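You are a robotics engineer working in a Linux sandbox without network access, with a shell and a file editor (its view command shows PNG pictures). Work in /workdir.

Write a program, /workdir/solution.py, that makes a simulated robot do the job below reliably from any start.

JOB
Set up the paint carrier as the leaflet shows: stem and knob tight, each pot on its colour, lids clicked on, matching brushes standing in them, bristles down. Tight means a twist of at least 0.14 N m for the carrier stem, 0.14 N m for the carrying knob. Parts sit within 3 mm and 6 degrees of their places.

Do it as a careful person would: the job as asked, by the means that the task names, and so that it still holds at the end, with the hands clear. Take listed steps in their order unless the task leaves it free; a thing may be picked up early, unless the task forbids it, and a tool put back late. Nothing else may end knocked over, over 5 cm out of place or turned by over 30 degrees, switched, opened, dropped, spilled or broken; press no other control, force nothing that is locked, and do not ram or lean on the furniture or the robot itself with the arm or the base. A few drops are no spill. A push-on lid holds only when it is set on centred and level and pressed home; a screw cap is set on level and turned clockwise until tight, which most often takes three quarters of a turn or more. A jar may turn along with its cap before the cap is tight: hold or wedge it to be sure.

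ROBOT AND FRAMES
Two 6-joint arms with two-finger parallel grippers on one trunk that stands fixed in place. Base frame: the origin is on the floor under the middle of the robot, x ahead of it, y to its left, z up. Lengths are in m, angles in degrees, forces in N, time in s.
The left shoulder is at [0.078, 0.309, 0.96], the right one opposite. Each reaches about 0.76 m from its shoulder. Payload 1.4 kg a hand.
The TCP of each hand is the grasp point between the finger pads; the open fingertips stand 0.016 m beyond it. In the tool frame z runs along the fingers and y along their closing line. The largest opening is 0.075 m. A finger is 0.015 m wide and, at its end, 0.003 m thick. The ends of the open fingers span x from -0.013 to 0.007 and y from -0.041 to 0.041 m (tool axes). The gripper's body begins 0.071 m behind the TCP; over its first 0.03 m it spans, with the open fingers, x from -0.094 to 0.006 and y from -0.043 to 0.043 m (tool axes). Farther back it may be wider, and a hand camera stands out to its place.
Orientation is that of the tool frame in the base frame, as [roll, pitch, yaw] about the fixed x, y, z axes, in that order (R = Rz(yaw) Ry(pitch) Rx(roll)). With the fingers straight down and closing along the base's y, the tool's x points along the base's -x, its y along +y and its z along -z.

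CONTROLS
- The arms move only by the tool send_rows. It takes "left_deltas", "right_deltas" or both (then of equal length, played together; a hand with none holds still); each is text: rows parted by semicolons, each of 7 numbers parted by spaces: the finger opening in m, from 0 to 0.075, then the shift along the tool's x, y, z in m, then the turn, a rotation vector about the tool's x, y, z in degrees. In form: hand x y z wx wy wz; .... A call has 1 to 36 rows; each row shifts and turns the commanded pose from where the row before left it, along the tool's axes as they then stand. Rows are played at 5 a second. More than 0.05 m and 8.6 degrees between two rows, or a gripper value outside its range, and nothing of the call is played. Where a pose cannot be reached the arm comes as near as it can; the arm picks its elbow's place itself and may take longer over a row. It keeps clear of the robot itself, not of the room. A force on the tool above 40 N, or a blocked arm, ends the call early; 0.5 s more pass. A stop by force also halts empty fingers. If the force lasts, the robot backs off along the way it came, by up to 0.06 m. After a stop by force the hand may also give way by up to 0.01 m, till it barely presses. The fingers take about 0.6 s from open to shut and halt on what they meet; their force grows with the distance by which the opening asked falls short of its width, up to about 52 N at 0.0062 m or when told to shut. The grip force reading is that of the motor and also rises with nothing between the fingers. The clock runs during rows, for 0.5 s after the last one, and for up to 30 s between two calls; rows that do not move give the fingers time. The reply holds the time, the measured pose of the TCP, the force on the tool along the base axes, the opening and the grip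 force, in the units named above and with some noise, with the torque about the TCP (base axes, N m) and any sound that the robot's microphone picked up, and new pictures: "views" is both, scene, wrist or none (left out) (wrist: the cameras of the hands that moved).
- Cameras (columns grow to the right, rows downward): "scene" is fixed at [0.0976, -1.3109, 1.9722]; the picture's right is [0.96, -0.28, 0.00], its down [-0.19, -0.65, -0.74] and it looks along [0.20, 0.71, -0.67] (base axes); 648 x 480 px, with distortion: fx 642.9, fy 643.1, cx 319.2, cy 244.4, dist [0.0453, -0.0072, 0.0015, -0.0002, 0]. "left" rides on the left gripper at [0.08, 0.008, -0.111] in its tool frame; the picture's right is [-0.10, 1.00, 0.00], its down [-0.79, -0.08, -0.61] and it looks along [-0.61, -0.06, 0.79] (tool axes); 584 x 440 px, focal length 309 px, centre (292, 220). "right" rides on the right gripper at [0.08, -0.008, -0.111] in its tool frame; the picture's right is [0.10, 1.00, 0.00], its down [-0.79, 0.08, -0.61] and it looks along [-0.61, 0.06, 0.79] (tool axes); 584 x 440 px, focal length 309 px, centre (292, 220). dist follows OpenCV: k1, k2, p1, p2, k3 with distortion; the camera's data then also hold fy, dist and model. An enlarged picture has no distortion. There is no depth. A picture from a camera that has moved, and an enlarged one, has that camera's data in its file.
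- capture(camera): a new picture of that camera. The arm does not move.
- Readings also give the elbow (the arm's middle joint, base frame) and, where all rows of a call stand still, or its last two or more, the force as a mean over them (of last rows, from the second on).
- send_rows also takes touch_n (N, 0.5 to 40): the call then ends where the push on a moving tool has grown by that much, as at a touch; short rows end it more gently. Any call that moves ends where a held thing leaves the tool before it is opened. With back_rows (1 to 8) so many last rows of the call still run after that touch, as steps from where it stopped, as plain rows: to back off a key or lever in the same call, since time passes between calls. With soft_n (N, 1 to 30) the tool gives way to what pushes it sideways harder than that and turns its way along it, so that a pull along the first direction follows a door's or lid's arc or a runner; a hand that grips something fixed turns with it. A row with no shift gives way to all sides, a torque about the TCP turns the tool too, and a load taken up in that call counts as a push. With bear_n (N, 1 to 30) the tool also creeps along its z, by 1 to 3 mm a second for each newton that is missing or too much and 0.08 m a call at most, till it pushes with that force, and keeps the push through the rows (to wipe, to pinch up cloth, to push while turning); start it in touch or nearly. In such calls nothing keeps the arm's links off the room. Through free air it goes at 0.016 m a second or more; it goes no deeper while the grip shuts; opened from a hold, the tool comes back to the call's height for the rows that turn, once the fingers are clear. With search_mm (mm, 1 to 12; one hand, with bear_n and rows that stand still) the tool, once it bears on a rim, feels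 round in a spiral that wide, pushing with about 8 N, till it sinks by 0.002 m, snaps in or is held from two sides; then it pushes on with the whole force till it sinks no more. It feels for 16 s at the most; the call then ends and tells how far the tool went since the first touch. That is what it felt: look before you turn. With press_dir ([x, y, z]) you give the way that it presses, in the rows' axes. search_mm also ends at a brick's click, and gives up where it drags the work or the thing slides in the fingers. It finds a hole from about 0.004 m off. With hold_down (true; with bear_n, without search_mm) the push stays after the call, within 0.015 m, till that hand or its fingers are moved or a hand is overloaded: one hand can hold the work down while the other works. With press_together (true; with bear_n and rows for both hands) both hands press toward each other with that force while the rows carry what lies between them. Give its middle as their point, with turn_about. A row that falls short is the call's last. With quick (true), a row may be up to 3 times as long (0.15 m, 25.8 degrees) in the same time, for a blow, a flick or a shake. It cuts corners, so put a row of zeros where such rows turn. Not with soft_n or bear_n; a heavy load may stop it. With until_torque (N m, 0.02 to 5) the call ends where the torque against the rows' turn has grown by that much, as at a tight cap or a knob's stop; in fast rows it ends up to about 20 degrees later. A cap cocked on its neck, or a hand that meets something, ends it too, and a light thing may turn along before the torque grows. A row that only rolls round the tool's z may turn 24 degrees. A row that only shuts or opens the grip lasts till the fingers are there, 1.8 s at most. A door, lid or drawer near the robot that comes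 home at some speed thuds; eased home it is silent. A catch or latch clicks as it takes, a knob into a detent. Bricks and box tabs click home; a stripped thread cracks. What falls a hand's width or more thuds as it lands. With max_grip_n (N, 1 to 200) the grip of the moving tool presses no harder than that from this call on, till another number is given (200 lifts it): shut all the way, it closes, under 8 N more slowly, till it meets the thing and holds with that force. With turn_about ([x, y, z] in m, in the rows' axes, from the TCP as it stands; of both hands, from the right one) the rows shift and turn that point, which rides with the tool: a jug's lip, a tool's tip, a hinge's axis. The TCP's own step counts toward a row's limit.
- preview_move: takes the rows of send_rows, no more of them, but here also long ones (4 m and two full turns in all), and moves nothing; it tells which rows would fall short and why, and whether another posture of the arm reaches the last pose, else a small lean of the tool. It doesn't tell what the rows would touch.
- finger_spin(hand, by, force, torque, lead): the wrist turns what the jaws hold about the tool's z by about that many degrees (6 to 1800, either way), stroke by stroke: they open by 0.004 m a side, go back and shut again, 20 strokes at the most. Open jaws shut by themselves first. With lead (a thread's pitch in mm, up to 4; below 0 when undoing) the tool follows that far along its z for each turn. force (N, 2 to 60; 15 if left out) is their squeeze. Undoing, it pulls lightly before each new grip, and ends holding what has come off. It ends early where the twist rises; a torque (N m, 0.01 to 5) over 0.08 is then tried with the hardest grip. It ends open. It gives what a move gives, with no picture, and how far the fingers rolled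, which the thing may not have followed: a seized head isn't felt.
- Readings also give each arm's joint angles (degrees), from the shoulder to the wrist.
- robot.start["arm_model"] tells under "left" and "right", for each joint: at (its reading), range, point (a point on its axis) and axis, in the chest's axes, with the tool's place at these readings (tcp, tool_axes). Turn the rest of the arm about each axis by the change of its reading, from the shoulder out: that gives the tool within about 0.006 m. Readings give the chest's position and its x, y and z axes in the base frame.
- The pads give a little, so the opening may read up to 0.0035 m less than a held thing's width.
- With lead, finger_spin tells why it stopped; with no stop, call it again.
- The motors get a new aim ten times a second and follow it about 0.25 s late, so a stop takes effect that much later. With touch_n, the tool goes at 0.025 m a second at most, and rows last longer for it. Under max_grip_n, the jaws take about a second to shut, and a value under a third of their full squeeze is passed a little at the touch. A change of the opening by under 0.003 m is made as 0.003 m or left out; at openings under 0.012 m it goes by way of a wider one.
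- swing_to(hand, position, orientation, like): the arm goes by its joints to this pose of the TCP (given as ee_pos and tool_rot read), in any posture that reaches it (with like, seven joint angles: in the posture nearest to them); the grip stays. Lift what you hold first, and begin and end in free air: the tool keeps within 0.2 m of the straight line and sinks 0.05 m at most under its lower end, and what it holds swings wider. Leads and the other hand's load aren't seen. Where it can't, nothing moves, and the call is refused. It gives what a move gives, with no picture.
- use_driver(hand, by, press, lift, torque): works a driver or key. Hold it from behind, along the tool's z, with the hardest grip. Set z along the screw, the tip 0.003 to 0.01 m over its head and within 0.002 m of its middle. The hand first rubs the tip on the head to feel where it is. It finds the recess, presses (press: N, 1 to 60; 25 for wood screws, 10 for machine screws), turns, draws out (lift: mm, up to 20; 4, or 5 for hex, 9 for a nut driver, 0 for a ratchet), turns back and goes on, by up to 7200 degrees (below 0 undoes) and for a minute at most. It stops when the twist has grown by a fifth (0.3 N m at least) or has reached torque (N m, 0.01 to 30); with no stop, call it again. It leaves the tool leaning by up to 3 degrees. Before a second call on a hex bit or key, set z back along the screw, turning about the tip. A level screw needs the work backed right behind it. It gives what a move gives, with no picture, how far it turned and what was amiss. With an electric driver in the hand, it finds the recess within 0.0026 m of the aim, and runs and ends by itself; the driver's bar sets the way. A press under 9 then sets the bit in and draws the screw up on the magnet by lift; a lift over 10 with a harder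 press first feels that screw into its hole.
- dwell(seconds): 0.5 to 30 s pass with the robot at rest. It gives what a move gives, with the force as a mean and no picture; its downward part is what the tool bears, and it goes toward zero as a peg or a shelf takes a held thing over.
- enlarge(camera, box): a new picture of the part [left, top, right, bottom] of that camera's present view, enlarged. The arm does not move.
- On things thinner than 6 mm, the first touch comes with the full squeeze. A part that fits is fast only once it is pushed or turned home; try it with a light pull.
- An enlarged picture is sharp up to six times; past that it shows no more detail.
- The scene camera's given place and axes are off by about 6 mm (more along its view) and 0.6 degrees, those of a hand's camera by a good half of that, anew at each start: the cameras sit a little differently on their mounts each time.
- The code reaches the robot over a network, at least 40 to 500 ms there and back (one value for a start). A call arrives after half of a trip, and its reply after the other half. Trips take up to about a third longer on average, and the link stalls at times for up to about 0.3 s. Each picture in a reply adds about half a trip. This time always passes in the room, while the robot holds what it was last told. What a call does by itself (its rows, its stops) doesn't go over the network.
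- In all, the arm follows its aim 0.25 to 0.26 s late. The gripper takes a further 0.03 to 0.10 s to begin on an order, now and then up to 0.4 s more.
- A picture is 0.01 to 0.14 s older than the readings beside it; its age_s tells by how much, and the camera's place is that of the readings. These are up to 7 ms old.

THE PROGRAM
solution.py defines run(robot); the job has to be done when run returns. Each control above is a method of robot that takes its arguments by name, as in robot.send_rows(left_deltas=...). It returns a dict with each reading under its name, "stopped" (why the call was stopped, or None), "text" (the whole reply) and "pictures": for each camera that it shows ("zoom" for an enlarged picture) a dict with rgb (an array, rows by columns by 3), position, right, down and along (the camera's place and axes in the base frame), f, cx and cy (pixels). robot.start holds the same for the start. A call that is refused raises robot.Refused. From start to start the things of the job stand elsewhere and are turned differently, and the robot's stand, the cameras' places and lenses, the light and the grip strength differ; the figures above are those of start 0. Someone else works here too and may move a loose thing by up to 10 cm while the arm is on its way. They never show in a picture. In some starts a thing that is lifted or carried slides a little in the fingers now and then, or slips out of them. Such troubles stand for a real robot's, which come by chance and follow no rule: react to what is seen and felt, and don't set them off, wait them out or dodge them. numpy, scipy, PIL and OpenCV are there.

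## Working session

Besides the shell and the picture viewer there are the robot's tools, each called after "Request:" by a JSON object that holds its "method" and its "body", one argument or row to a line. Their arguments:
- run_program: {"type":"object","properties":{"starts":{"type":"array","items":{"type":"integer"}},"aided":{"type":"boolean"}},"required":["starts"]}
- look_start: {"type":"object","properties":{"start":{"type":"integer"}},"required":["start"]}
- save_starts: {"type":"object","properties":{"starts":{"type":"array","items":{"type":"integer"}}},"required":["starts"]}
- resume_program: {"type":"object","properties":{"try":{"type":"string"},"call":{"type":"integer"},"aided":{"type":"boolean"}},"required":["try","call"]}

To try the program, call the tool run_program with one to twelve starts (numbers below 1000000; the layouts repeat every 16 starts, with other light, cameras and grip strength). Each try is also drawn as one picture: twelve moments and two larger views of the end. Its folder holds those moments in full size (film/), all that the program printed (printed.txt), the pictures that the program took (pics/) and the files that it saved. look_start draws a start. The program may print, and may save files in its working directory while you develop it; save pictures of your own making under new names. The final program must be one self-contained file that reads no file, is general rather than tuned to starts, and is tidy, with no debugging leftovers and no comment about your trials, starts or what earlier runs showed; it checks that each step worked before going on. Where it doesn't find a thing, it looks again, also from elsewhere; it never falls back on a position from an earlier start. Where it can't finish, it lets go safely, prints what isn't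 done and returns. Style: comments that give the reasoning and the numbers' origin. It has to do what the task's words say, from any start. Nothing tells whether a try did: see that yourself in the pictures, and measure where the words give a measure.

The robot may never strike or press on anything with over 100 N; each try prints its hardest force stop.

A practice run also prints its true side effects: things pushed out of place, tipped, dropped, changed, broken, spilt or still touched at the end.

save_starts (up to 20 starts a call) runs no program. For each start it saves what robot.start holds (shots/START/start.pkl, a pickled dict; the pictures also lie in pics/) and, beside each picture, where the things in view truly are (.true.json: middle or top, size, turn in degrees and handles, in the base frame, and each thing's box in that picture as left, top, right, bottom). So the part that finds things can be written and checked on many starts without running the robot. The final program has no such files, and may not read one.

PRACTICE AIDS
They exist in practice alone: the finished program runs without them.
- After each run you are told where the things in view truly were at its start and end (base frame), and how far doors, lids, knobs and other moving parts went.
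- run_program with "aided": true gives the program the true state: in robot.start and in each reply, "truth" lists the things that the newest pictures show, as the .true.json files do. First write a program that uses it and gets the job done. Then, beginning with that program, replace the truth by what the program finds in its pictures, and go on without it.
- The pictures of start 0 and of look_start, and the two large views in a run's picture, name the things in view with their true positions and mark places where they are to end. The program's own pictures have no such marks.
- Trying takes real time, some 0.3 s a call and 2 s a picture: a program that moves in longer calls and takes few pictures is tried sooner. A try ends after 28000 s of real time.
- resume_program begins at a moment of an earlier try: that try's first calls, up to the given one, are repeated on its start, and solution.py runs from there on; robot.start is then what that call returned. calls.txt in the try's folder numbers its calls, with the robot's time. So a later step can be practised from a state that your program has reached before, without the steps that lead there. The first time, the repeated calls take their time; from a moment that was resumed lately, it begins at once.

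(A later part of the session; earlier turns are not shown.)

```bash
cd /workdir; cat dev/src/80_skills.py dev/src/85_screw.py
```

```text
# ======================================================================================
# Handling one part.
# ======================================================================================

HOVER = 0.02    # the hand stops this far short of a goal for a last look


def downward(arm):
    return (arm.tool()[:3, :3].T @ -UP).round(4).tolist()


def close_in(arm, part, goal):
    """Bring the open fingers round a part, which may be moved meanwhile.  goal() gives the
    tool's pose for the place where the part is believed to be."""
    world = arm.world
    landmark = world.base if part.state == "fitted" else part
    take_over(arm)
    for _ in range(3):
        tool, expected = goal(), world.pose_of(part)
        # The fingertips reach up to 0.018 m below the TCP.
        clear = part.skin(expected)[:, 2].max() + 0.018 + HOVER - tool[2, 3]
        rungs = ladder(arm, arm.joints_at(tool))[:1 + round(clear / 0.01)]
        travel(arm, arm.pose_at(rungs[-1]), opening_for(part))
        if landmark not in arm.look(part.skin(expected) if part is landmark else None):
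            landmark.misses += 1
            raise Setback(f"the {landmark} is not seen where it was")
        if length(part.skin(world.pose_of(part)) - part.skin(expected)).max() < 0.008:
            break
    local = inverse(expected) @ tool
    arm.correct(raised(world.pose_of(part) @ local, 0.004))
    if landmark not in arm.look() and landmark.misses:
        raise Setback(f"the {part} is not seen between the fingers")
    if length(place_of(world.pose_of(part) @ local) - place_of(arm.tool())) > 0.015:
        raise Setback(f"the {part} is not between the fingers")
    arm.settle(world.pose_of(part) @ local, 0.001)


def squeeze(arm, part, force):
    """Shut the fingers and check that they meet the part.  The pads give by up to 0.0035 m."""
    arm.set_fingers(0, max_grip_n=force)
    if not -0.0045 < arm.opening - 2 * part.radius < 0.003:
        raise Setback(f"the fingers shut to {arm.opening:.4f} m, which is not the {part}'s width")


def pick_up(arm, part, grip):
    """Grip a loose part, lift it and see how it lies in the fingers."""
    arm.world.ground_part(part)
    close_in(arm, part, lambda: best_tool_pose(arm, part, part.pose, grip))
    squeeze(arm, part, HANDLING[part.kind].squeeze)
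    # The two flat pads centre the part and square it up.
    local = inverse(arm.tool()) @ part.pose
    local = aligned(local, unit(local[:3, 2] * [1, 0, 1]))
    local[1, 3] = 0.0
    arm.holding, part.state, part.pose = part, "held", inverse(arm.mount()) @ local
    arm.load_doubt = 1.5 * MM
    if part.kind == "brush" and length(offset_from(arm, arm.world.seat_of(part))[0]) < POT_MOUTH[0]:
        # Leaning in its pot, it would jam in the lid.
        arm.settle(over(arm, arm.world.seat_of(part), 0.004), 0.001)
    rise(arm, HOVER)
    look_at_load(arm)
    trace("held", difference(arm.mount() @ part.pose, local) / np.repeat([DEG, MM], 3), arm.opening)


def look_at_load(arm):
    """Look, and make sure that the part is still in the hand.  Gives the parts seen."""
    for _ in range(2):
        seen = arm.look(arm.holding.skin(arm.load_pose()))
        if arm.holding in seen:
            return seen
    raise Setback(f"the {arm.holding} is not seen in the fingers")


def over(arm, seat, height):
    """The nearest tool pose that holds the part in line with the seat, this high over it."""
    load = aligned(arm.load_pose(), seat[:3, 2])
    load[:3, 3] = place_of(seat) + height * UP
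    return load @ arm.hold()


def offset_from(arm, seat):
    """How the held part's foot lies from the seat, and the angle between their axes."""
    relative = inverse(seat) @ arm.load_pose()
    return seat[:3, :3] @ place_of(relative), tilt_of(relative)


def carry_over(arm):
    """Bring the held part over its seat, following the base if that has been moved."""
    world, part = arm.world, arm.holding
    for _ in range(4):
        take_over(arm)
        tool = best_tool_pose(arm, part, world.seat_of(part), arm.hold(), at_seat=True)
        travel(arm, raised(tool, HANDLING[part.kind].entry + HOVER))
        if world.base not in look_at_load(arm):
            search(world, world.base)
        elif length(offset_from(arm, world.seat_of(part))[0][:2]) < 0.015:
            return
    raise Setback(f"the {part} does not get over its place")


def line_up(arm, aside):
    """Bring the held part just over the mouth of its seat, or this far beside that.  Part and base
    are measured in the same picture, so the arm's and the camera's errors drop out."""
    world, part = arm.world, arm.holding
    # A mouth leaves about 0.5 mm round its part, and its chamfer 1 mm more.
    for tolerance in np.array([0.9, 1.0, 1.2, 1.5, 2.0]) * MM:
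        arm.settle(over(arm, shift(aside) @ world.seat_of(part), HANDLING[part.kind].entry + 0.006), 0.7 * MM)
        seen = look_at_load(arm)
        offset, tilt = offset_from(arm, shift(aside) @ world.seat_of(part))
        trace("line_up", offset / MM, "%.1f" % (tilt / DEG))
        if world.base not in seen or length(offset[:2]) > 0.015:
            carry_over(arm)
        elif length(offset[:2]) < tolerance and tilt < 2 * DEG * tolerance / MM:
            return shift(aside) @ world.seat_of(part)
    raise Setback(f"the {part} does not come to rest over its place")


def lower(arm, seat, mouth, floor):
    """Take the held part down through a mouth to a floor (heights over the seat).  True, and no
    farther, once it bears on something: the push has grown by twice what the joints' friction feigns.
    Round the mouth the steps are short, since a hard push on the rim swivels a part in the fingers."""
    free = arm.force[2]
    for _ in range(12):
        offset = offset_from(arm, seat)[0]
        if offset[2] < floor + 0.5 * MM:
            break
        step = -UP * (0.0025 if offset[2] > mouth - 0.005 else max(offset[2] - floor, 0.0015))
        if offset[2] > mouth:
            step[:2] = -0.6 * offset[:2]
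        arm.glide(shift(step) @ arm.pose_at(arm.aim), SLOW, rest=2)
        trace("lower", offset_from(arm, seat)[0] / MM, arm.force, free)
        if arm.force[2] - free > 4:
            arm.load_doubt = 1 * MM
            return True
    return False


def let_go(arm):
    part, pose = arm.holding, arm.load_pose()
    arm.set_fingers(opening_for(part))
    arm.holding = None
    arm.world.put(part, pose, level_spread(0.004, 0.002, 5 * DEG, 2 * DEG))


def set_in(arm):
    """Put the held part into its seat and let go of it.  Where it lands on the rim, it is lifted
    and tried a little to one side: the wrist is too soft to drag it along."""
    world, part = arm.world, arm.holding
    handling = HANDLING[part.kind]
    carry_over(arm)
    # A slanted push slides down the chamfer on the wrist's side and jams on the other.
    bias = 0.002 * slant(shift(-place_of(arm.load_pose())) @ arm.tool()) * (part.kind != "brush")
    # The picture is least sure of depth, so the first tries are along the line of sight.
    ring = apply(turn("z", heading(place_of(arm.camera() - arm.load_pose()))), circle(0.0016, 0, 6))[[0, 3, 1, 5, 2, 4]]
    for aside in bias + np.vstack([np.zeros(3), ring, 2 * ring[:2]]):
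        seat, arm.heard = line_up(arm, aside), ""
        lower(arm, seat, handling.entry, handling.rest)
        look_at_load(arm)
        (_, _, height), tilt = offset_from(arm, world.seat_of(part))
        trace("in", offset_from(arm, world.seat_of(part))[0] / MM, "%.1f" % (tilt / DEG))
        # Nothing squares a brush up once it is let go.
        if height < (handling.entry + handling.rest) / 2 and (part.kind != "brush" or tilt < 3.5 * DEG):
            break
        arm.glide(raised(arm.pose_at(arm.aim), handling.entry + 0.009 - height), SLOW)
    else:
        raise Setback(f"the {part} stays {height:.4f} m over its seat")
    if part.kind == "lid":
        push(arm, 26)
    let_go(arm)
    part.state, part.pose = "fitted", raised(part.seat(), handling.rest)
    part.fast = handling.rest == 0 or part.kind == "lid" and "snap" in arm.heard
    arm.look()
    confirm(world, [part], arm)
    part.tried.clear()
    if part.kind == "pot" and part not in world.sought:
        # A well would take a fallen pot upside down, too.
        examine(world, part, part.middle(world.seat_of(part)))


def push(arm, force):
    """From a touch or nearly, press down step by step till a click or this force, and ease off.
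    The wrist is wound up against the push as it grows, which keeps it upright."""
    start, free, depth = arm.pose_at(arm.aim), min(arm.force[2], 2.0), 0.0
    at, axes, tool = joint_axes(arm.sign, arm.read)
    wind_up = np.sum(axes * np.cross(place_of(tool) - at, -UP), axis=1) * WRIST_GIVE
    path = [arm.aim]
    while "snap" not in arm.heard and arm.force[2] - free < force and depth < 0.005 + force / SOFTEST:
        depth += np.clip((force + free - arm.force[2]) / STIFFEST, 0.001, 0.002)
        path.append(arm.joints_at(raised(start, -depth)) + wind_up * max(arm.force[2] - free, 0))
        arm.follow(np.array(path[-2:]), STEADY, rest=2)
        trace("push", force, "%.1f" % (depth / MM), arm.force, (place_of(arm.tool() - start)) / MM, (arm.aim - arm.read)[3:] / DEG, arm.heard)
    arm.follow(np.array([arm.aim, arm.joints_at(raised(start, arm.tool()[2, 3] - start[2, 3]))]), STEADY)


def press_home(world, lid):
    """Press a lid that sits on its pot till it clicks, with both fingertips in its funnel."""
    # The lowest corner of a leaning fingertip is to lie on the lid's middle line, 2.5 mm under its rim.
    leans = np.arange(10, 51, 10) * DEG
    touches = tool_pose((lid.height - 0.0025) * UP, 0.0, leans) @ shift([-FINGER_BACK, 0, -FINGER[0, 0]])
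    costs = np.array([Options(arm, lid, world.pose_of(lid), touches, True).cost for arm in world.arms])
    arm, touch = (things[i] for things, i in zip((world.arms, touches), np.unravel_index(costs.argmin(), costs.shape)))
    take_over(arm)
    local = inverse(world.pose_of(lid)) @ best_tool_pose(arm, lid, world.pose_of(lid), touch, at_seat=True)
    travel(arm, raised(world.pose_of(lid) @ local, HOVER), 0.032)
    if world.base not in arm.look():
        raise Setback("the base is not seen under the hand")
    arm.settle(raised(world.pose_of(lid) @ local, 0.004), 0.001)
    arm.heard = ""
    arm.correct(world.pose_of(lid) @ local, SLOW)
    # A click takes up to about 25 N, and the robot stops a move at 40 N.
    push(arm, 32)
    lid.fast = "snap" in arm.heard
    rise(arm, HOVER)
    arm.look()
    confirm(world, [lid], arm)
    if not lid.fast:
        world.put(lid, world.pose_of(lid), level_spread(0.002, 0.002, 0.0, 3 * DEG))
        raise Setback("a lid does not click, and has to be set on anew")


def place_nearby(arm):
    """A free place for the held part."""
    part, pose = arm.holding, arm.load_pose()
    places = free_places(arm.world, part, pose)
    costs = [Options(arm, part, place, arm.hold()[None]).cost[0] + 10 * length(place_of(place - pose))
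             for place in places]
    if not np.isfinite(costs).any():
        raise Setback(f"there is no free place for the {part}")
    return places[np.argmin(costs)]


def put_down(arm, pose):
    part = arm.holding
    take_over(arm)
    travel(arm, raised(best_tool_pose(arm, part, pose, arm.hold()), HOVER))
    arm.look(part.skin(arm.load_pose()))
    arm.settle(over(arm, pose, 0.006), 0.002)
    lower(arm, pose, 0.0, -0.006)
    let_go(arm)
    rise(arm, HOVER)
    # On its side, a part may roll or tip.
    if part not in arm.look() or tilt_of(pose) > 45 * DEG:
        arm.world.lose(part, part.pose)


# ======================================================================================
# Turning about the carrier's axis.  finger_spin needs an upright tool, which seldom reaches
# the base, so the whole arm swings a leaning hand round the axis, stroke by stroke.
# ======================================================================================

# The pads slip on a part at about 0.7 x squeeze x radius.  This much of squeeze x radius lets
# them slip at three times the twist that the job asks for, so a thread cannot be forced.
CLUTCH = 0.6
# The 0.14 N m of the job, and 0.05 for the scatter of the reading from stroke to stroke.
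TIGHT = 0.19
MOST_TWIST = 2 * 0.14
PITCH = 1.1 * MM
# Enough to wind up the soft arm; on longer strokes, slipping pads creep off a tight part.
TRIAL = 40 * DEG


class Swing:
    """The widest clockwise stroke that either arm can make with a hold on the stem or the
    knob: arm, grip, the yaw at which it begins, and its angle."""

    def __init__(self, world, part):
        self.world, self.part, self.turned, best = world, part, None, -np.inf
        handling = HANDLING[part.kind]
        for arm, extras in zip(world.arms, handling.costs + 2 * staleness(world, part)):
            for grip, costs in enumerate(Options(arm, part, self.axis(), at_seat=True).round):
                for first in range(len(costs)):
                    run = costs[first - np.arange(17)]
                    count = np.argmin(np.r_[run < 8, False])
                    if count > 1 and count - run[:count].mean() - extras[grip] > best:
                        best, chosen = count - run[:count].mean() - extras[grip], (arm, grip)
                        self.first, self.angle = first * 10 * DEG, (count - 1) * 10 * DEG
        if not np.isfinite(best):
            raise Setback(f"neither arm can turn the {part}")
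        part.tried.append(chosen)
        self.arm, self.grip = chosen[0], handling.grips[chosen[1]]

    def axis(self):
        return shift(place_of(self.world.pose_of(self.part)))

    def tool(self, turned=0.0):
        return self.axis() @ turn("z", self.first - turned) @ self.grip

    def wind_back(self, angle):
        """Take the open hand to this angle before the stroke's end, and look where the base is now."""
        arm, goal = self.arm, max(self.angle - angle, 0.0)
        if self.turned is None or length(place_of(self.tool(self.turned) - arm.tool())) > 0.01:
            close_in(arm, self.part, lambda: self.tool(goal))
        else:
            arm.follow(np.r_[[arm.aim], arm.joints_at(self.tool(np.linspace(self.turned, goal, 20)))], BRISK)
            if self.world.base not in arm.look() or length(place_of(self.tool(goal)) - place_of(arm.tool())) > 0.015:
                raise Setback("the base is not seen where it was")
            arm.settle(self.tool(goal), 0.0015)
        self.turned = goal

    def stroke(self, pace, **options):
        """Turn the command clockwise to the stroke's end, keeping whatever it leads the tool by."""
        command = self.arm.pose_at(self.arm.aim)
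        axis = shift(place_of(command) + place_of(self.axis()) - place_of(self.tool(self.turned)))
        poses = axis @ turn("z", np.linspace(0, self.turned - self.angle, 20)) @ inverse(axis) @ command
        self.turned = self.angle
        self.arm.follow(self.arm.joints_at(poses), pace, **options)

    def let_go(self):
        self.arm.set_fingers(opening_for(self.part))

    def twist(self, angle):
        """One stroke of screwing.  Gives the twist at its end; infinite if the twist has ended the
        stroke early or has worked the pads off the part."""
        self.wind_back(angle)
        gauge(self.arm, self.part)
        squeeze(self.arm, self.part, CLUTCH / self.part.radius)
        try:
            # A light push starts the thread, follows it down, and keeps the base from turning along.
            self.stroke(BRISK if angle > TRIAL else STEADY, bear_n=5, press_dir=downward(self.arm),
                        until_torque=MOST_TWIST)
            twist = self.arm.torque[2]
        except Stopped as stop:
            if "torque" not in str(stop) and "left the tool" not in str(stop):
                raise
            twist, self.turned = np.inf, difference(self.tool(), self.arm.tool())[2]
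        trace("stroke %.0f" % (heading(self.world.base.pose[:3, 0]) / DEG), self.arm.force, twist, (place_of(self.arm.tool()) - place_of(self.tool(self.turned))) / MM, "%.0f" % (self.turned / DEG), self.arm.torque)
        self.let_go()
        if twist > TIGHT:
            self.world.loosen(self.world.base, 0.002, 10 * DEG)
        return twist


def screw_down(world, part):
    """Turn the stem or the knob till it is down on its seat and a second, short stroke also finds
    it tight.  The twist is always read in the same posture, so the joints' friction is the same
    each time, and a stroke with open fingers shows how much it is."""
    swing = Swing(world, part)
    swing.wind_back(TRIAL)
    swing.stroke(STEADY)
    tight = TIGHT + swing.arm.torque[2]
    trace("swing", swing.arm.side, swing.angle / DEG, 180 - tilt_of(swing.grip) / DEG, tight)
    strokes = int(2 * np.pi * (HANDLING[part.kind].rest / PITCH + 3) / swing.angle)
    if not any(swing.twist(swing.angle) > tight and swing.twist(TRIAL) > tight for _ in range(strokes)):
        raise Setback(f"the {part} does not come tight")
    part.fast, part.pose = True, part.seat()
    swing.arm.look()
    confirm(world, [part], swing.arm)
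    part.tried.clear()


def turn_carrier(world, angle):
    """Ease the carrier off the table by its knob and turn it, to bring wells within reach.
    It only ever turns clockwise, so any drag on the table tightens the threads."""
    swing = Swing(world, world.knob)
    arm, count = swing.arm, int(np.ceil(angle / swing.angle))
    for _ in range(count):
        swing.wind_back(angle / count)
        squeeze(arm, world.knob, 40)
        # The carrier's 5 N sag the arm by about 3 mm.
        arm.glide(raised(arm.pose_at(arm.aim), 0.006), SLOW)
        before = arm.tool()
        swing.stroke(STEADY)
        arm.glide(raised(arm.pose_at(arm.aim), -0.007), SLOW)
        swing.let_go()
        world.base.pose = world.base.pose @ turn("z", difference(arm.tool(), before)[2])
        world.loosen(world.base, 0.004, 11 * DEG)
        if world.base not in arm.look():
            raise Setback("the base is not seen as it was turned")
    world.knob.tried.clear()
```

```bash
cd /workdir; cat dev/src/90_plan.py; cat dev/devlib.py; cat dev/full.py; cat dev/build.sh
```

```text
# ======================================================================================
# Deciding what to do next.  Costs are in the units of awkwardness().
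# ======================================================================================

# Each extra handling is another chance of a slip, so it has to save this much awkwardness.
TURN_COST, RELAY_COST = 3.0, 5.0
Move = collections.namedtuple("Move", "cost part arm grip well turn relay", defaults=(None, 0.0, None))


def costs_at(world, part, pose, at_seat=False):
    """The cost of holding the part at a pose, by arm and by grip."""
    return np.array([Options(arm, part, pose, at_seat=at_seat).cost + HANDLING[part.kind].costs / 2
                     for arm in world.arms])


def staleness(world, part):
    """Each try makes that grip and its like dearer, so a failed move is not simply repeated."""
    leans = HANDLING[part.kind].leans
    costs = np.zeros((len(world.arms), len(leans)))
    for arm, grip in part.tried:
        costs[world.arms.index(arm)] += 1 + 2 * np.exp(-np.square((leans - leans[grip]) / (15 * DEG)))
    return costs


def seat_costs(world, part, wells, angle):
    """The cost of setting such a part in, by well, arm and grip, with the carrier turned by angle."""
    before = world.base.pose
    world.base.pose = before @ turn("z", -angle)
    costs = [costs_at(world, part, world.base.pose @ part.seat(well), at_seat=True) for well in wells]
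    world.base.pose = before
    return np.array(costs) + (TURN_COST + angle / np.pi if angle else 0.0)


def cheapest(world, part, costs, **details):
    arm, grip = np.unravel_index(costs.argmin(), costs.shape)
    return Move(costs.min(), part, world.arms[arm], grip, **details)


def relays(world, part, picks, seats):
    """The moves to a free place, each with the cost of the whole way to the seat, which may lead
    by two more such places.  picks and seats are the costs at the two ends, by arm and grip."""
    places = free_places(world, part, part.pose)
    holds = np.reshape([costs_at(world, part, place) for place in places], (-1, *seats.shape))
    onward = seats
    for _ in range(3):
        by_place = holds + RELAY_COST + (holds + onward).min(axis=(1, 2), keepdims=True)
        onward = np.minimum(seats, by_place.min(axis=0, initial=np.inf))
    return [cheapest(world, part, picks + costs, relay=place) for place, costs in zip(places, by_place)]


def clearings(world, part):
    """The moves that take the nearest loose neighbour well away from a part that it hems in."""
    gaps = {other: other.solids(other.pose)[0].distance(part.skin(part.pose)).min()
            for other in world.parts if other.state == "loose" and other not in (part, world.base)}
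    neighbour = min(gaps, key=gaps.get, default=None)
    if neighbour is None or gaps[neighbour] > 0.04:
        return []
    picks = costs_at(world, neighbour, neighbour.pose) + staleness(world, neighbour)
    return [move for move in relays(world, neighbour, picks, np.zeros(picks.shape))
            if length(neighbour.middle(move.relay) - part.middle(part.pose)) > 0.13]


def next_move(world, parts):
    """The next move toward fitting these parts, which are of one kind: straight into a seat if
    that is easy, else after a turn of the carrier, or by way of a free place on the table."""
    sample = parts[0]
    taken = [part.well for part in world.fitted() if part.kind == sample.kind]
    wells = [None] if sample in (world.stem, world.knob) else [well for well in PAINTS if well not in taken]
    # Far wells come first, while nothing stands in front of them.
    wells.sort(key=lambda well: -(world.base.pose @ sample.seat(well))[0, 3])
    picks = np.array([costs_at(world, part, part.pose) + staleness(world, part) for part in parts])
    mismatch = np.array([[np.inf if part.colour in PAINTS and part.colour != well else 0.0 for part in parts]
                         for well in wells])
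    moves, all_seats = [], []
    for angle in np.arange(0, 360 if world.knob.fast else 1, 20) * DEG:
        all_seats.append(seat_costs(world, sample, wells, angle))
        costs = all_seats[-1][:, None] + picks + mismatch[..., None, None]
        # Any lid goes on any pot: share them out so that each arm keeps enough for its own side.
        for well, part in zip(*linear_sum_assignment(np.minimum(costs.min(axis=(2, 3)), 100))):
            moves.append(cheapest(world, parts[part], costs[well, part], well=wells[well], turn=angle))
            if angle == 0 and moves[-1].cost < picks[part].min() + TURN_COST:
                return moves[-1]
    easiest = picks.min(axis=(1, 2)).argmin()
    if min(move.cost for move in moves) > picks[easiest].min() + RELAY_COST:
        seats = (np.min(all_seats, axis=0) + mismatch[:, easiest, None, None]).min(axis=0)
        moves += relays(world, parts[easiest], picks[easiest], seats)
    if not np.isfinite([move.cost for move in moves]).any():
        moves += clearings(world, parts[easiest])
    best = min(moves, key=lambda move: move.cost)
    if not np.isfinite(best.cost):
        for part in parts:
            part.misses += 1
        raise Setback(f"no grip takes the {sample} from where it lies to its place")
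    return best


def advance(world):
    """Do the next thing that the leaflet asks for."""
    if not world.surveyed:
        return survey(world)
    if world.base.state == "lost" or world.base.misses:
        search(world, world.base)
    for arm in world.arms:
        if arm.holding is not None:
            return set_in(arm)
    for step in ([world.stem], [world.knob], world.pots, world.lids, world.brushes):
        for part in step:
            if part.state == "fitted" and not part.fast:
                return (press_home if part.kind == "lid" else screw_down)(world, part)
        waiting = [part for part in step if part.state != "fitted"]
        if waiting:
            break
    else:
        return inspect(world)
    for part in waiting:
        if part.state == "lost" or part.misses > 1:
            return search(world, part)
    # What has fallen on the carrier is in the others' way.
    on_carrier = [part for part in waiting
                  if length((part.middle(part.pose) - place_of(world.base.pose))[:2]) < world.base.radius]
    move = next_move(world, on_carrier or waiting)
    trace("MOVE", "%.1f" % move.cost, str(move.part), move.arm.side, move.well, "lean", round(HANDLING[move.part.kind].leans[move.grip] / DEG), "turn", move.turn / DEG, None if move.relay is None else place_of(move.relay))
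    if move.turn:
        return turn_carrier(world, move.turn)
    move.part.tried.append((move.arm, move.grip))
    pick_up(move.arm, move.part, HANDLING[move.part.kind].grips[move.grip])
    if move.relay is None:
        move.part.well = move.well
        set_in(move.arm)
    else:
        put_down(move.arm, move.relay)


def free_hand(arm):
    """After a setback: put down what the hand still has, or note its loss, and get clear."""
    part = arm.holding
    if arm.grip == 0:
        arm.play(rest=5)
    if part is not None and arm.opening < min(2 * part.radius, part.height) / 2:
        arm.world.lose(part, raised(arm.load_pose(), -part.skin(arm.load_pose())[:, 2].min()))
        arm.holding = None
    if arm.holding is not None:
        rise(arm, 0.06)
        put_down(arm, place_nearby(arm))
        if part not in arm.world.sought:
            arm.world.lose(part, part.pose)
    elif arm.grip == 0:
        arm.set_fingers(arm.opening + 0.014)
    rise(arm, OVER_THE_KIT - arm.tool()[2, 3])


def empty_hand(arm):
    """If no free place could be reached, lower the load till something bears it, and let go."""
    if arm.holding is not None:
        below = shift(place_of(arm.load_pose()) * [1, 1, 0])
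        any(lower(arm, below, 0.0, 0.0) for _ in range(10))
        let_go(arm)


def attempt(action, argument):
    """False if the action ends in a setback."""
    try:
        action(argument)
    except Setback as setback:
        print(f"Setback: {setback}")
        trace("SETBACK", setback)
        return False
    return True


def work(world):
    """A part that is upside down takes seven steps, so the job is given up after twenty without a gain."""
    most_done, idle = 0, 0
    while not world.inspected and idle < 20:
        if not attempt(advance, world):
            for arm in world.arms:
                attempt(free_hand, arm)
        done = [part for part in world.fitted() if part.fast]
        most_done, idle = max(len(done), most_done), 0 if len(done) > most_done else idle + 1
    for action, arm in itertools.product((empty_hand, park), world.arms):
        attempt(action, arm)
    undone = [str(part) for part in world.parts if part is not world.base and part not in done]
    print("The carrier is set up." if world.inspected else "Not done: " + (", ".join(undone) or "the last check"))


def run(robot):
    world = World()
    world.arms = [Arm(robot, side, world) for side in ("right", "left")]
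    work(world)
import sys,pickle,time,traceback,os,copy,zlib,glob; sys.path.insert(0,'/workdir/dev')
import sol
from sol import *
np.set_printoptions(linewidth=200,suppress=True,precision=2)
LOG=[None]; ROB=[None]
class Rec:
    def __init__(s,robot):
        s.r=robot; s.start=robot.start; s.log=[('start',{},s.strip(robot.start))]; s.Refused=robot.Refused; s.last=robot.start
        for d in 'pws': os.makedirs(d,exist_ok=True)
    def strip(s,r): return {k:v for k,v in r.items() if k!='pictures'}
    def __getattr__(s,n):
        def f(**k):
            r=getattr(s.r,n)(**k)
            if r.get('pictures'): pickle.dump({c:{**p,'rgb':cv2.imencode('.png',p['rgb'],[cv2.IMWRITE_PNG_COMPRESSION,1])[1]} for c,p in r['pictures'].items()},open('p/%04d.pkl'%len(s.log),'wb'))
            s.log.append((n,k,s.strip(r)))
            if 'left_ee_pos' in r or 'right_ee_pos' in r: s.last={**s.last,**r}
            return r
        return f
    def save(s): pickle.dump(s.log,open('log.pkl','wb'))
def shots(run,n): return {c:{**p,'rgb':cv2.imdecode(p['rgb'],1)} for c,p in pickle.load(open(run+'/p/%04d.pkl'%n,'rb')).items()}
def note(*a):
    r=ROB[0]
    if r is None: return print(*a)
    if LOG[0] is None: LOG[0]=open('notes.txt','w')
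    print('[%d %.0fs]'%(len(r.log)-1,r.last.get('time',0)),*a,file=LOG[0]); LOG[0].flush()
def draw(W,arm,pic):
    im=np.clip(pic.rgb[...,::-1]*255,0,255).astype(np.uint8).copy()
    for p in W.parts:
        if p.state=='loose' or p.state=='fitted' and p.kind=='brush': T=inverse(arm.camera())@W.pose_of(p); o=W.outline(arm,W.members(p))
        elif p is arm.holding: T=p.pose; o=Outline([(p,np.eye(4))],[],True)
        else: continue
        if T[2,3]<-0.1 or length(T[:3,3])>0.7: continue
        for u in pic.project(o.points(pic,T)[0]): cv2.circle(im,(int(u[0]*16),int(u[1]*16)),10,(0,0,255) if p.misses else (255,0,255) if p.state=='held' else (255,255,0),-1,cv2.LINE_AA,4)
    return im
def dump(W,name):
    keep=[(a.robot,getattr(a,'latest',None)) for a in W.arms]; pts=W.ground.points; W.ground.points=None
    for a in W.arms: a.robot=a.latest=None
    open(name,'wb').write(zlib.compress(pickle.dumps(W),1)); W.ground.points=pts
    for a,k in zip(W.arms,keep): a.robot,a.latest=k
def load(name):
    b=open(name,'rb').read(); W=pickle.loads(zlib.decompress(b) if b[0]==0x78 else b); W.ground.points=Ground().points
    for p in W.parts:
        for k,v in Part(p.kind,p.colour).__dict__.items():
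            if not hasattr(p,k) or k in('radius','height'): setattr(p,k,v)
    for k,v in World().__dict__.items():
        if not hasattr(W,k): setattr(W,k,v)
    W.sought=set(W.sought)
    for a in W.arms: a.__dict__.setdefault('heard',''); a.__dict__.setdefault('casts',[np.array([1.005,1,.95])]*12); a.__dict__.setdefault('load_doubt',.0003)
    return W
_look=Arm.look
def look(self,close_up=None):
    n=len(ROB[0].log); dump(self.world,'w/%04d.pkl'%n)
    t=time.process_time(); seen=_look(self,close_up); W=self.world; lost=[str(p) for p in W.parts if p.state=='lost']
    note('look',n,self.side,'%.2f'%(time.process_time()-t),'seen',len(seen),'base' if W.base in seen else '','LOAD-UNSEEN' if self.holding is not None and self.holding not in seen else '',('lost',lost if len(lost)<3 else len(lost)) if lost else '',[str(p) for p in W.parts if p.misses] or '')
    return seen
Arm.look=look
USUAL=('_ee_pos','_tool_rot','_force','force','_torque','_opening','angles','_elbow','z of','position','axes','time','text','pictures','truth','real','so far')
def extra(r): return {k:v for k,v in r.items() if not k.endswith(USUAL) and v and not k.startswith('stopped ')}
_send=Arm.send
def send(self,path,options):
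    try: return _send(self,path,options)
    finally:
        r=ROB[0].log[-1][2]
        if extra(r): note('   !',extra(r))
Arm.send=send
def wrap_run(main):
    def run(robot):
        rob=ROB[0]=Rec(robot); LOG[0]=None; t=time.time()
        try: main(rob)
        except Exception: note(traceback.format_exc()); print(traceback.format_exc()[-300:])
        finally: note('END real %.0f'%(time.time()-t)); rob.save()
    return run
sol.trace=note
def revive(robot,path):
    W=load('/workdir/runs/'+path)
    for a in W.arms: a.robot=robot
    if 'left_ee_pos' not in robot.start: robot.dwell(seconds=.5)
    for a in W.arms: a.take_readings(robot.last)
    return W
def tr(*names):
    for l in ROB[0].log[::-1][:2]:
        T=[(t['name'][-8:],t['centre'],t['yaw'],t['tilt']) for t in l[2].get('truth',[]) if any(n in t['name'] for n in names) and (t['centre'][2]>.773 or 'base' in t['name'])]
        if T: return T
_adv=sol.advance
def advance(W):
    dump(W,'s/%04d.pkl'%(len(ROB[0].log)-1)); return _adv(W)
sol.advance=advance
# ---- emulated slip-outs: the fingers open for a moment in the middle of a carry
DROPS={}
_follow=Arm.follow
def follow(self,path,pace,rest=0,**o):
    p=self.holding
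    if p is not None and pace is BRISK and DROPS.get(p.kind):
        fr=DROPS[p.kind].pop(0)
        if fr is not None:
            d=np.r_[0,np.cumsum(length(np.diff(place_of(forward(self.sign,path)),axis=0)))]; k=max(2,np.searchsorted(d,fr*d[-1]))
            _follow(self,path[:k],pace); note('DROP',str(p),place_of(self.load_pose()))
            self.grip=self.opening+0.006; _follow(self,path[k-1:k+2],pace,1); self.set_fingers(0)
            raise Stopped('the held thing left the tool (emulated)')
    return _follow(self,path,pace,rest,**o)
Arm.follow=follow
import sys; sys.path.insert(0,'/workdir/dev')
from devlib import *
run=wrap_run(sol.run)
cd /workdir; cat dev/src/[0-9]*.py > dev/sol.py; grep -v "^ *trace(\|^def trace" dev/sol.py > dev/final.py; python3 -m py_compile dev/final.py
```

```bash
cd /workdir; grep -H "inspect\|SETBACK" runs/030_*/notes.txt | cut -c1-170 | awk '!(/nowhere/ && c++>1)' | head -70
```

```text
runs/030_start10/notes.txt:[997 1574s] inspect red brush 4 [ 4.28  2.55 -1.23] 1.4
runs/030_start10/notes.txt:[997 1574s] SETBACK the red brush does not stand straight in its pot
runs/030_start10/notes.txt:[1064 1687s] SETBACK the red brush is nowhere to be seen
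runs/030_start10/notes.txt:[1132 1855s] SETBACK the red brush is nowhere to be seen
runs/030_start101/notes.txt:[455 1017s] SETBACK a straight move lies outside the left arm's range
runs/030_start101/notes.txt:[924 1885s] inspect red brush 4 [ 1.3  -1.55  0.24] 0.2
runs/030_start101/notes.txt:[924 1885s] inspect yellow brush 4 [ 1.54 -2.31  0.01] 0.4
runs/030_start101/notes.txt:[924 1885s] inspect green brush 4 [ 2.09 -2.54  0.53] 1.1
runs/030_start101/notes.txt:[924 1885s] SETBACK the green brush does not stand straight in its pot
runs/030_start11/notes.txt:[953 1687s] inspect red brush 3 [1.12 0.28 0.42] 0.3
runs/030_start11/notes.txt:[953 1687s] inspect yellow brush 4 [-0.95  0.3   1.99] 0.3
runs/030_start11/notes.txt:[953 1687s] inspect green brush 4 [ 1.07 -0.71 -0.11] 0.1
runs/030_start11/notes.txt:[953 1687s] inspect blue brush 4 [ 0.33 -0.27  0.36] 0.2
runs/030_start11/notes.txt:[953 1687s] inspect purple brush 4 [ 0.96 -0.15  0.87] 0.4
runs/030_start19/notes.txt:[601 1029s] SETBACK the lid is not seen where it was
runs/030_start19/notes.txt:[946 1544s] inspect red brush 4 [ 3.04 -1.91 -1.81] 0.8
runs/030_start19/notes.txt:[946 1544s] SETBACK the red brush does not stand straight in its pot
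runs/030_start19/notes.txt:[1036 1712s] inspect red brush 4 [ 3.61  0.07 -1.97] 3.5
runs/030_start19/notes.txt:[1036 1712s] SETBACK the red brush does not stand straight in its pot
runs/030_start19/notes.txt:[1202 2067s] inspect red brush 4 [ 3.27 -2.19 -1.51] 2.3
runs/030_start19/notes.txt:[1202 2067s] SETBACK the red brush does not stand straight in its pot
runs/030_start19/notes.txt:[1290 2242s] inspect red brush 4 [ 2.68 -1.97 -1.69] 1.9
runs/030_start19/notes.txt:[1290 2242s] SETBACK the red brush does not stand straight in its pot
runs/030_start19/notes.txt:[1370 2380s] inspect red brush 4 [ 2.16 -1.75 -1.62] 1.8
runs/030_start19/notes.txt:[1370 2380s] inspect yellow brush 4 [ 3.91 -2.71 -2.58] 2.1
runs/030_start19/notes.txt:[1370 2380s] SETBACK the yellow brush does not stand straight in its pot
runs/030_start19/notes.txt:[1410 2455s] inspect red brush 4 [ 1.99 -1.68 -1.44] 1.7
runs/030_start19/notes.txt:[1410 2455s] inspect yellow brush 4 [ 3.8  -2.72 -2.51] 2.0
runs/030_start19/notes.txt:[1410 2455s] SETBACK the yellow brush does not stand straight in its pot
runs/030_start19/notes.txt:[1450 2530s] inspect red brush 4 [ 2.17 -1.59 -1.75] 1.8
runs/030_start19/notes.txt:[1450 2530s] inspect yellow brush 4 [ 3.58 -2.56 -2.47] 2.0
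runs/030_start19/notes.txt:[1450 2530s] SETBACK the yellow brush does not stand straight in its pot
runs/030_start19/notes.txt:[1540 2727s] inspect red brush 4 [ 2.2  -1.64 -1.71] 1.8
runs/030_start19/notes.txt:[1540 2727s] inspect yellow brush 4 [ 3.82 -2.65 -2.55] 2.0
runs/030_start19/notes.txt:[1540 2727s] SETBACK the yellow brush does not stand straight in its pot
runs/030_start40/notes.txt:[900 1813s] inspect red brush 4 [0.55 2.   0.14] 0.2
runs/030_start40/notes.txt:[900 1813s] inspect yellow brush 4 [ 0.77 -0.57  2.48] 0.9
runs/030_start40/notes.txt:[900 1813s] inspect green brush 4 [0.85 1.27 0.92] 0.2
runs/030_start40/notes.txt:[900 1813s] inspect blue brush 4 [0.71 0.93 0.15] 0.3
runs/030_start40/notes.txt:[900 1813s] inspect purple brush 3 [0.99 1.18 0.51] 0.5
runs/030_start6/notes.txt:[976 1656s] inspect red brush 4 [ 0.73 -0.65 -1.84] 0.8
runs/030_start6/notes.txt:[976 1656s] inspect yellow brush 4 [ 2.35  0.81 -1.33] 0.5
runs/030_start6/notes.txt:[976 1656s] inspect green brush 3 [ 1.68  0.97 -0.11] 0.3
runs/030_start6/notes.txt:[976 1656s] inspect blue brush 4 [ 1.21  0.22 -0.02] 0.1
runs/030_start6/notes.txt:[976 1656s] inspect purple brush 4 [ 0.95  0.66 -1.  ] 0.6
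```

```bash
cd /workdir; grep -n "MOVE\|SETBACK\|gauge" runs/030_start101/notes.txt | cut -c1-150 | grep -v "gauge stem\|gauge knob"
```

```text
33:[67 135s] MOVE 0.1 stem left None lean 20 turn 0.0 None
88:[157 354s] MOVE 0.3 knob right None lean 20 turn 0.0 None
165:[303 724s] MOVE 2.4 yellow pot left 1 lean 25 turn 0.0 None
187:[333 778s] gauge yellow pot [-0.11  0.1  -0.38] 0.4 0.96
188:[333 778s] MOVE 2.2 green pot left 2 lean 0 turn 0.0 None
215:[367 831s] gauge green pot [-0.54  0.26 -0.51] 0.4 0.86
216:[367 831s] MOVE 4.8 red pot left 0 lean 45 turn 0.0 None
241:[402 897s] gauge red pot [-0.28 -0.17 -0.16] 0.0 0.79
242:[402 897s] MOVE 5.4 blue pot left 3 lean 0 turn 59.99999999999999 None
246:[415 938s] MOVE 2.1 blue pot left 3 lean 0 turn 0.0 None
272:[451 1000s] gauge blue pot [ 0.1  -0.45 -0.42] 0.4 0.87
273:[451 1000s] MOVE 9.0 purple pot left None lean 55 turn 0.0 [ 0.37 -0.13  0.  ]
275:[455 1017s] SETBACK a straight move lies outside the left arm's range
276:[456 1021s] MOVE 11.9 purple pot left None lean 55 turn 0.0 [ 0.37 -0.13  0.  ]
291:[479 1067s] MOVE 2.1 purple pot right 4 lean 0 turn 0.0 None
313:[508 1120s] gauge purple pot [ 0.45  0.23 -0.24] 0.4 0.80
314:[508 1120s] MOVE 1.6 lid left 1 lean 10 turn 0.0 None
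343:[549 1190s] gauge lid [ 1.8   0.41 -0.88] 0.8 0.92
344:[549 1190s] MOVE 1.8 lid right 4 lean 10 turn 0.0 None
373:[590 1258s] gauge lid [ 1.51 -0.18 -0.98] 0.5 0.89
374:[590 1258s] MOVE 1.4 lid left 2 lean 10 turn 0.0 None
405:[636 1333s] gauge lid [ 1.36 -0.95 -0.82] 0.7 0.93
406:[636 1333s] MOVE 1.4 lid right 3 lean 10 turn 0.0 None
436:[676 1398s] gauge lid [0.69 0.45 0.14] 0.7 0.95
437:[676 1398s] MOVE 5.2 lid left 0 lean 10 turn 119.99999999999999 None
441:[689 1440s] MOVE 1.5 lid left 0 lean 10 turn 0.0 None
472:[727 1502s] gauge lid unseen 0.4166666666666667
474:[731 1518s] gauge lid [-0.8   1.37 -1.76] 0.1 1.00
475:[731 1518s] MOVE 4.3 yellow brush right 1 lean -62 turn 0.0 None
496:[758 1565s] gauge yellow brush [-0.05  0.03  0.76] 0.6 0.74
497:[758 1565s] MOVE 4.5 blue brush right 3 lean -62 turn 0.0 None
518:[785 1616s] gauge blue brush [-0.3   0.11 -1.79] 0.9 0.81
519:[785 1616s] MOVE 4.3 red brush right 0 lean -62 turn 0.0 None
540:[813 1669s] gauge red brush [-0.02 -0.04 -2.29] 1.2 0.62
541:[813 1669s] MOVE 4.6 purple brush right 4 lean -62 turn 0.0 None
571:[846 1726s] gauge purple brush [-0.08 -0.   -1.43] 0.8 0.69
572:[846 1726s] MOVE 7.5 green brush right 2 lean -62 turn 40.0 None
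576:[859 1761s] MOVE 4.2 green brush right 2 lean -62 turn 0.0 None
605:[902 1837s] gauge green brush [ 0.52 -0.04 -1.23] 0.3 0.62
609:[905 1846s] gauge lid [-1.35 -0.48 -1.82] 0.1 1.00
610:[905 1846s] gauge lid [-0.35 -0.45  0.2 ] 0.4 0.96
611:[905 1846s] gauge lid [-1.17 -1.05 -2.25] 0.1 0.93
612:[905 1846s] gauge lid [-0.25 -0.62  0.42] 0.3 0.87
614:[908 1858s] gauge lid [-1.05 -0.14 -0.17] 0.6 0.94
622:[924 1885s] SETBACK the green brush does not stand straight in its pot
653:[994 2058s] SETBACK the green brush is nowhere to be seen
679:[1046 2214s] SETBACK the green brush is nowhere to be seen
710:[1114 2426s] SETBACK the green brush is nowhere to be seen
741:[1184 2618s] SETBACK the green brush is nowhere to be seen
772:[1252 2768s] SETBACK the green brush is nowhere to be seen
808:[1338 2992s] SETBACK the green brush is nowhere to be seen
834:[1390 3164s] SETBACK the green brush is nowhere to be seen
860:[1442 3311s] SETBACK the green brush is nowhere to be seen
886:[1494 3429s] SETBACK the green brush is nowhere to be seen
917:[1562 3613s] SETBACK the green brush is nowhere to be seen
943:[1614 3782s] SETBACK the green brush is nowhere to be seen
969:[1666 3927s] SETBACK the green brush is nowhere to be seen
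995:[1718 4047s] SETBACK the green brush is nowhere to be seen
1026:[1786 4234s] SETBACK the green brush is nowhere to be seen
1052:[1838 4400s] SETBACK the green brush is nowhere to be seen
1078:[1890 4552s] SETBACK the green brush is nowhere to be seen
1104:[1942 4672s] SETBACK the green brush is nowhere to be seen
1135:[2010 4857s] SETBACK the green brush is nowhere to be seen
1161:[2062 5026s] SETBACK the green brush is nowhere to be seen
```

```bash
cd /workdir; sed -n 572,660p runs/030_start101/notes.txt | cut -c1-170; ls runs/030_start101; cat runs/030_start101/printed.txt | tail -30 | cut -c1-400
```

```text
[846 1726s] MOVE 7.5 green brush right 2 lean -62 turn 40.0 None
[850 1745s] look 850 left 0.23 seen 2 base   
[852 1748s] look 852 left 0.21 seen 1 base   
[859 1761s] look 859 left 1.03 seen 2 base   
[859 1761s] MOVE 4.2 green brush right 2 lean -62 turn 0.0 None
[864 1777s] look 863 right 0.18 seen 1    
[866 1780s] look 866 right 0.10 seen 1    
[872 1787s] load 0.82
[872 1787s] look 871 right 0.17 seen 1    
[872 1787s] held [ 0.08 -0.08 -0.09 -0.75 -0.02 -0.16] 0.01
[875 1794s] load 0.78
[875 1794s] look 874 right 0.51 seen 2 base   
[878 1798s] load 0.82
[878 1798s] look 877 right 0.36 seen 2 base   
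[878 1798s] line_up [ 0.37  0.89 55.86] 0.1
[886 1809s] load 0.82
[886 1809s] look 885 right 0.31 seen 2 base   
[886 1809s] line_up [-0.61  0.94 56.59] 0.2
[890 1814s] load 0.79
[890 1814s] look 889 right 0.62 seen 2 base   
[890 1814s] line_up [ 0.44  0.55 57.06] 0.3
[891 1818s] lower [ 1.23  0.45 55.12] [-1.16  0.02  0.24] -0.01
[892 1820s] lower [-1.87 -0.33 50.01] [ 5.05  0.75 -1.02] -0.01
[893 1822s] lower [ 2.3   0.58 50.96] [-4.95 -0.48  0.05] -0.01
[894 1824s] lower [-1.25 -0.23 45.15] [ 5.02  0.49 -1.44] -0.01
[895 1825s] lower [ 0.3  -0.03 45.64] [-4.6  -0.18  0.15] -0.01
[896 1827s] lower [-0.78 -0.23 41.34] [ 3.07  0.1  -0.39] -0.01
[897 1832s] lower [-0.72 -0.44  2.53] [-2.67  0.05  0.73] -0.01
[898 1834s] lower [-0.82 -0.58 -0.36] [-3.79 -0.05  0.8 ] -0.01
[900 1834s] load 0.80
[900 1834s] look 899 right 0.32 seen 2 base   
[900 1834s] in [0.37 0.21 0.04] 0.7
[902 1837s] look 902 right 0.17 seen 1 base   
[902 1837s] gauge green brush [ 0.52 -0.04 -1.23] 0.3 0.62
[905 1846s] look 905 right 0.18 seen 1 base   
[905 1846s] gauge stem [-0.18 -0.21  0.03] 0.1 0.90
[905 1846s] gauge knob [-0.79 -0.75  0.02] 0.3 0.91
[905 1846s] gauge lid [-1.35 -0.48 -1.82] 0.1 1.00
[905 1846s] gauge lid [-0.35 -0.45  0.2 ] 0.4 0.96
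[905 1846s] gauge lid [-1.17 -1.05 -2.25] 0.1 0.93
[905 1846s] gauge lid [-0.25 -0.62  0.42] 0.3 0.87
[908 1858s] look 908 left 0.17 seen 1 base   
[908 1858s] gauge lid [-1.05 -0.14 -0.17] 0.6 0.94
[912 1862s] look 911 left 0.33 seen 1 base   
[916 1869s] look 915 left 0.36 seen 1 base   
[920 1878s] look 919 left 0.31 seen 1 base   
[924 1885s] look 923 left 0.31 seen 1 base   
[924 1885s] inspect red brush 4 [ 1.3  -1.55  0.24] 0.2
[924 1885s] inspect yellow brush 4 [ 1.54 -2.31  0.01] 0.4
[924 1885s] inspect green brush 4 [ 2.09 -2.54  0.53] 1.1
[924 1885s] SETBACK the green brush does not stand straight in its pot
[927 1898s] look 927 right 0.18 seen 1 base  ('lost', ['green brush']) 
[929 1905s] look 929 right 0.18 seen 1 base  ('lost', ['green brush']) 
[931 1912s] look 931 right 0.17 seen 1 base  ('lost', ['green brush']) 
[933 1916s] look 933 right 0.19 seen 1 base  ('lost', ['green brush']) 
[938 1932s] look 937 left 0.33 seen 1 base  ('lost', ['green brush']) 
[942 1939s] look 941 left 1.36 seen 0   ('lost', ['green brush']) ['base']
[946 1950s] look 945 left 2.10 seen 1 base  ('lost', ['green brush']) 
[950 1961s] look 949 left 0.31 seen 1 base  ('lost', ['green brush']) 
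[950 1961s] examine green brush [0.61 0.08 0.02] None
[953 1976s] look 953 right 0.20 seen 1 base  ('lost', ['green brush']) 
[955 1979s] look 955 right 0.18 seen 1 base  ('lost', ['green brush']) 
[957 1982s] look 957 right 0.23 seen 1 base  ('lost', ['green brush']) 
[959 1986s] look 959 right 0.18 seen 1 base  ('lost', ['green brush']) 
[961 1989s] look 961 right 0.21 seen 1 base  ('lost', ['green brush']) 
[963 1993s] look 963 right 0.09 seen 0   ('lost', ['green brush']) 
[965 1998s] look 965 right 0.09 seen 0   ('lost', ['green brush']) 
[967 2001s] look 967 right 0.08 seen 0   ('lost', ['green brush']) 
[969 2005s] look 969 right 0.18 seen 1 base  ('lost', ['green brush']) 
[971 2009s] look 971 right 0.09 seen 0   ('lost', ['green brush']) 
[973 2013s] look 973 right 0.18 seen 1 base  ('lost', ['green brush']) 
[975 2017s] look 975 right 0.18 seen 1 base  ('lost', ['green brush']) 
[978 2028s] look 978 left 0.18 seen 1 base  ('lost', ['green brush']) 
[980 2031s] look 980 left 0.16 seen 1 base  ('lost', ['green brush']) 
[982 2035s] look 982 left 0.17 seen 1 base  ('lost', ['green brush']) 
[984 2039s] look 984 left 0.08 seen 0   ('lost', ['green brush']) 
[986 2042s] look 986 left 0.09 seen 0   ('lost', ['green brush']) 
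[988 2046s] look 988 left 0.17 seen 1 base  ('lost', ['green brush']) 
[990 2050s] look 990 left 0.09 seen 0   ('lost', ['green brush']) 
[992 2054s] look 992 left 0.16 seen 1 base  ('lost', ['green brush']) 
[994 2058s] look 994 left 0.18 seen 1 base  ('lost', ['green brush']) 
[994 2058s] SETBACK the green brush is nowhere to be seen
[996 2062s] look 996 left 0.17 seen 1 base  ('lost', ['green brush']) 
[998 2070s] look 998 left 0.19 seen 1 base  ('lost', ['green brush']) 
[1000 2074s] look 1000 left 0.18 seen 1 base  ('lost', ['green brush']) 
[1002 2078s] look 1002 left 0.18 seen 1 base  ('lost', ['green brush']) 
[1004 2083s] look 1004 left 0.19 seen 1 base  ('lost', ['green brush']) 
[1006 2090s] look 1006 left 0.18 seen 1 base  ('lost', ['green brush']) 
[1008 2098s] look 1008 left 0.17 seen 1 base  ('lost', ['green brush']) 
calls.txt
film
film.png
log.pkl
notes.txt
p
pics
printed.txt
s
solution.py
w
Setback: a straight move lies outside the left arm's range
Setback: the green brush does not stand straight in its pot
Setback: the green brush is nowhere to be seen
Setback: the green brush is nowhere to be seen
Setback: the green brush is nowhere to be seen
Setback: the green brush is nowhere to be seen
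Setback: the green brush is nowhere to be seen
Setback: the green brush is nowhere to be seen
Setback: the green brush is nowhere to be seen
Setback: the green brush is nowhere to be seen
Setback: the green brush is nowhere to be seen
Setback: the green brush is nowhere to be seen
Setback: the green brush is nowhere to be seen
Setback: the green brush is nowhere to be seen
Setback: the green brush is nowhere to be seen
Setback: the green brush is nowhere to be seen
Setback: the green brush is nowhere to be seen
Setback: the green brush is nowhere to be seen
Setback: the green brush is nowhere to be seen
Setback: the green brush is nowhere to be seen
Setback: the green brush is nowhere to be seen
Not done: green brush
```

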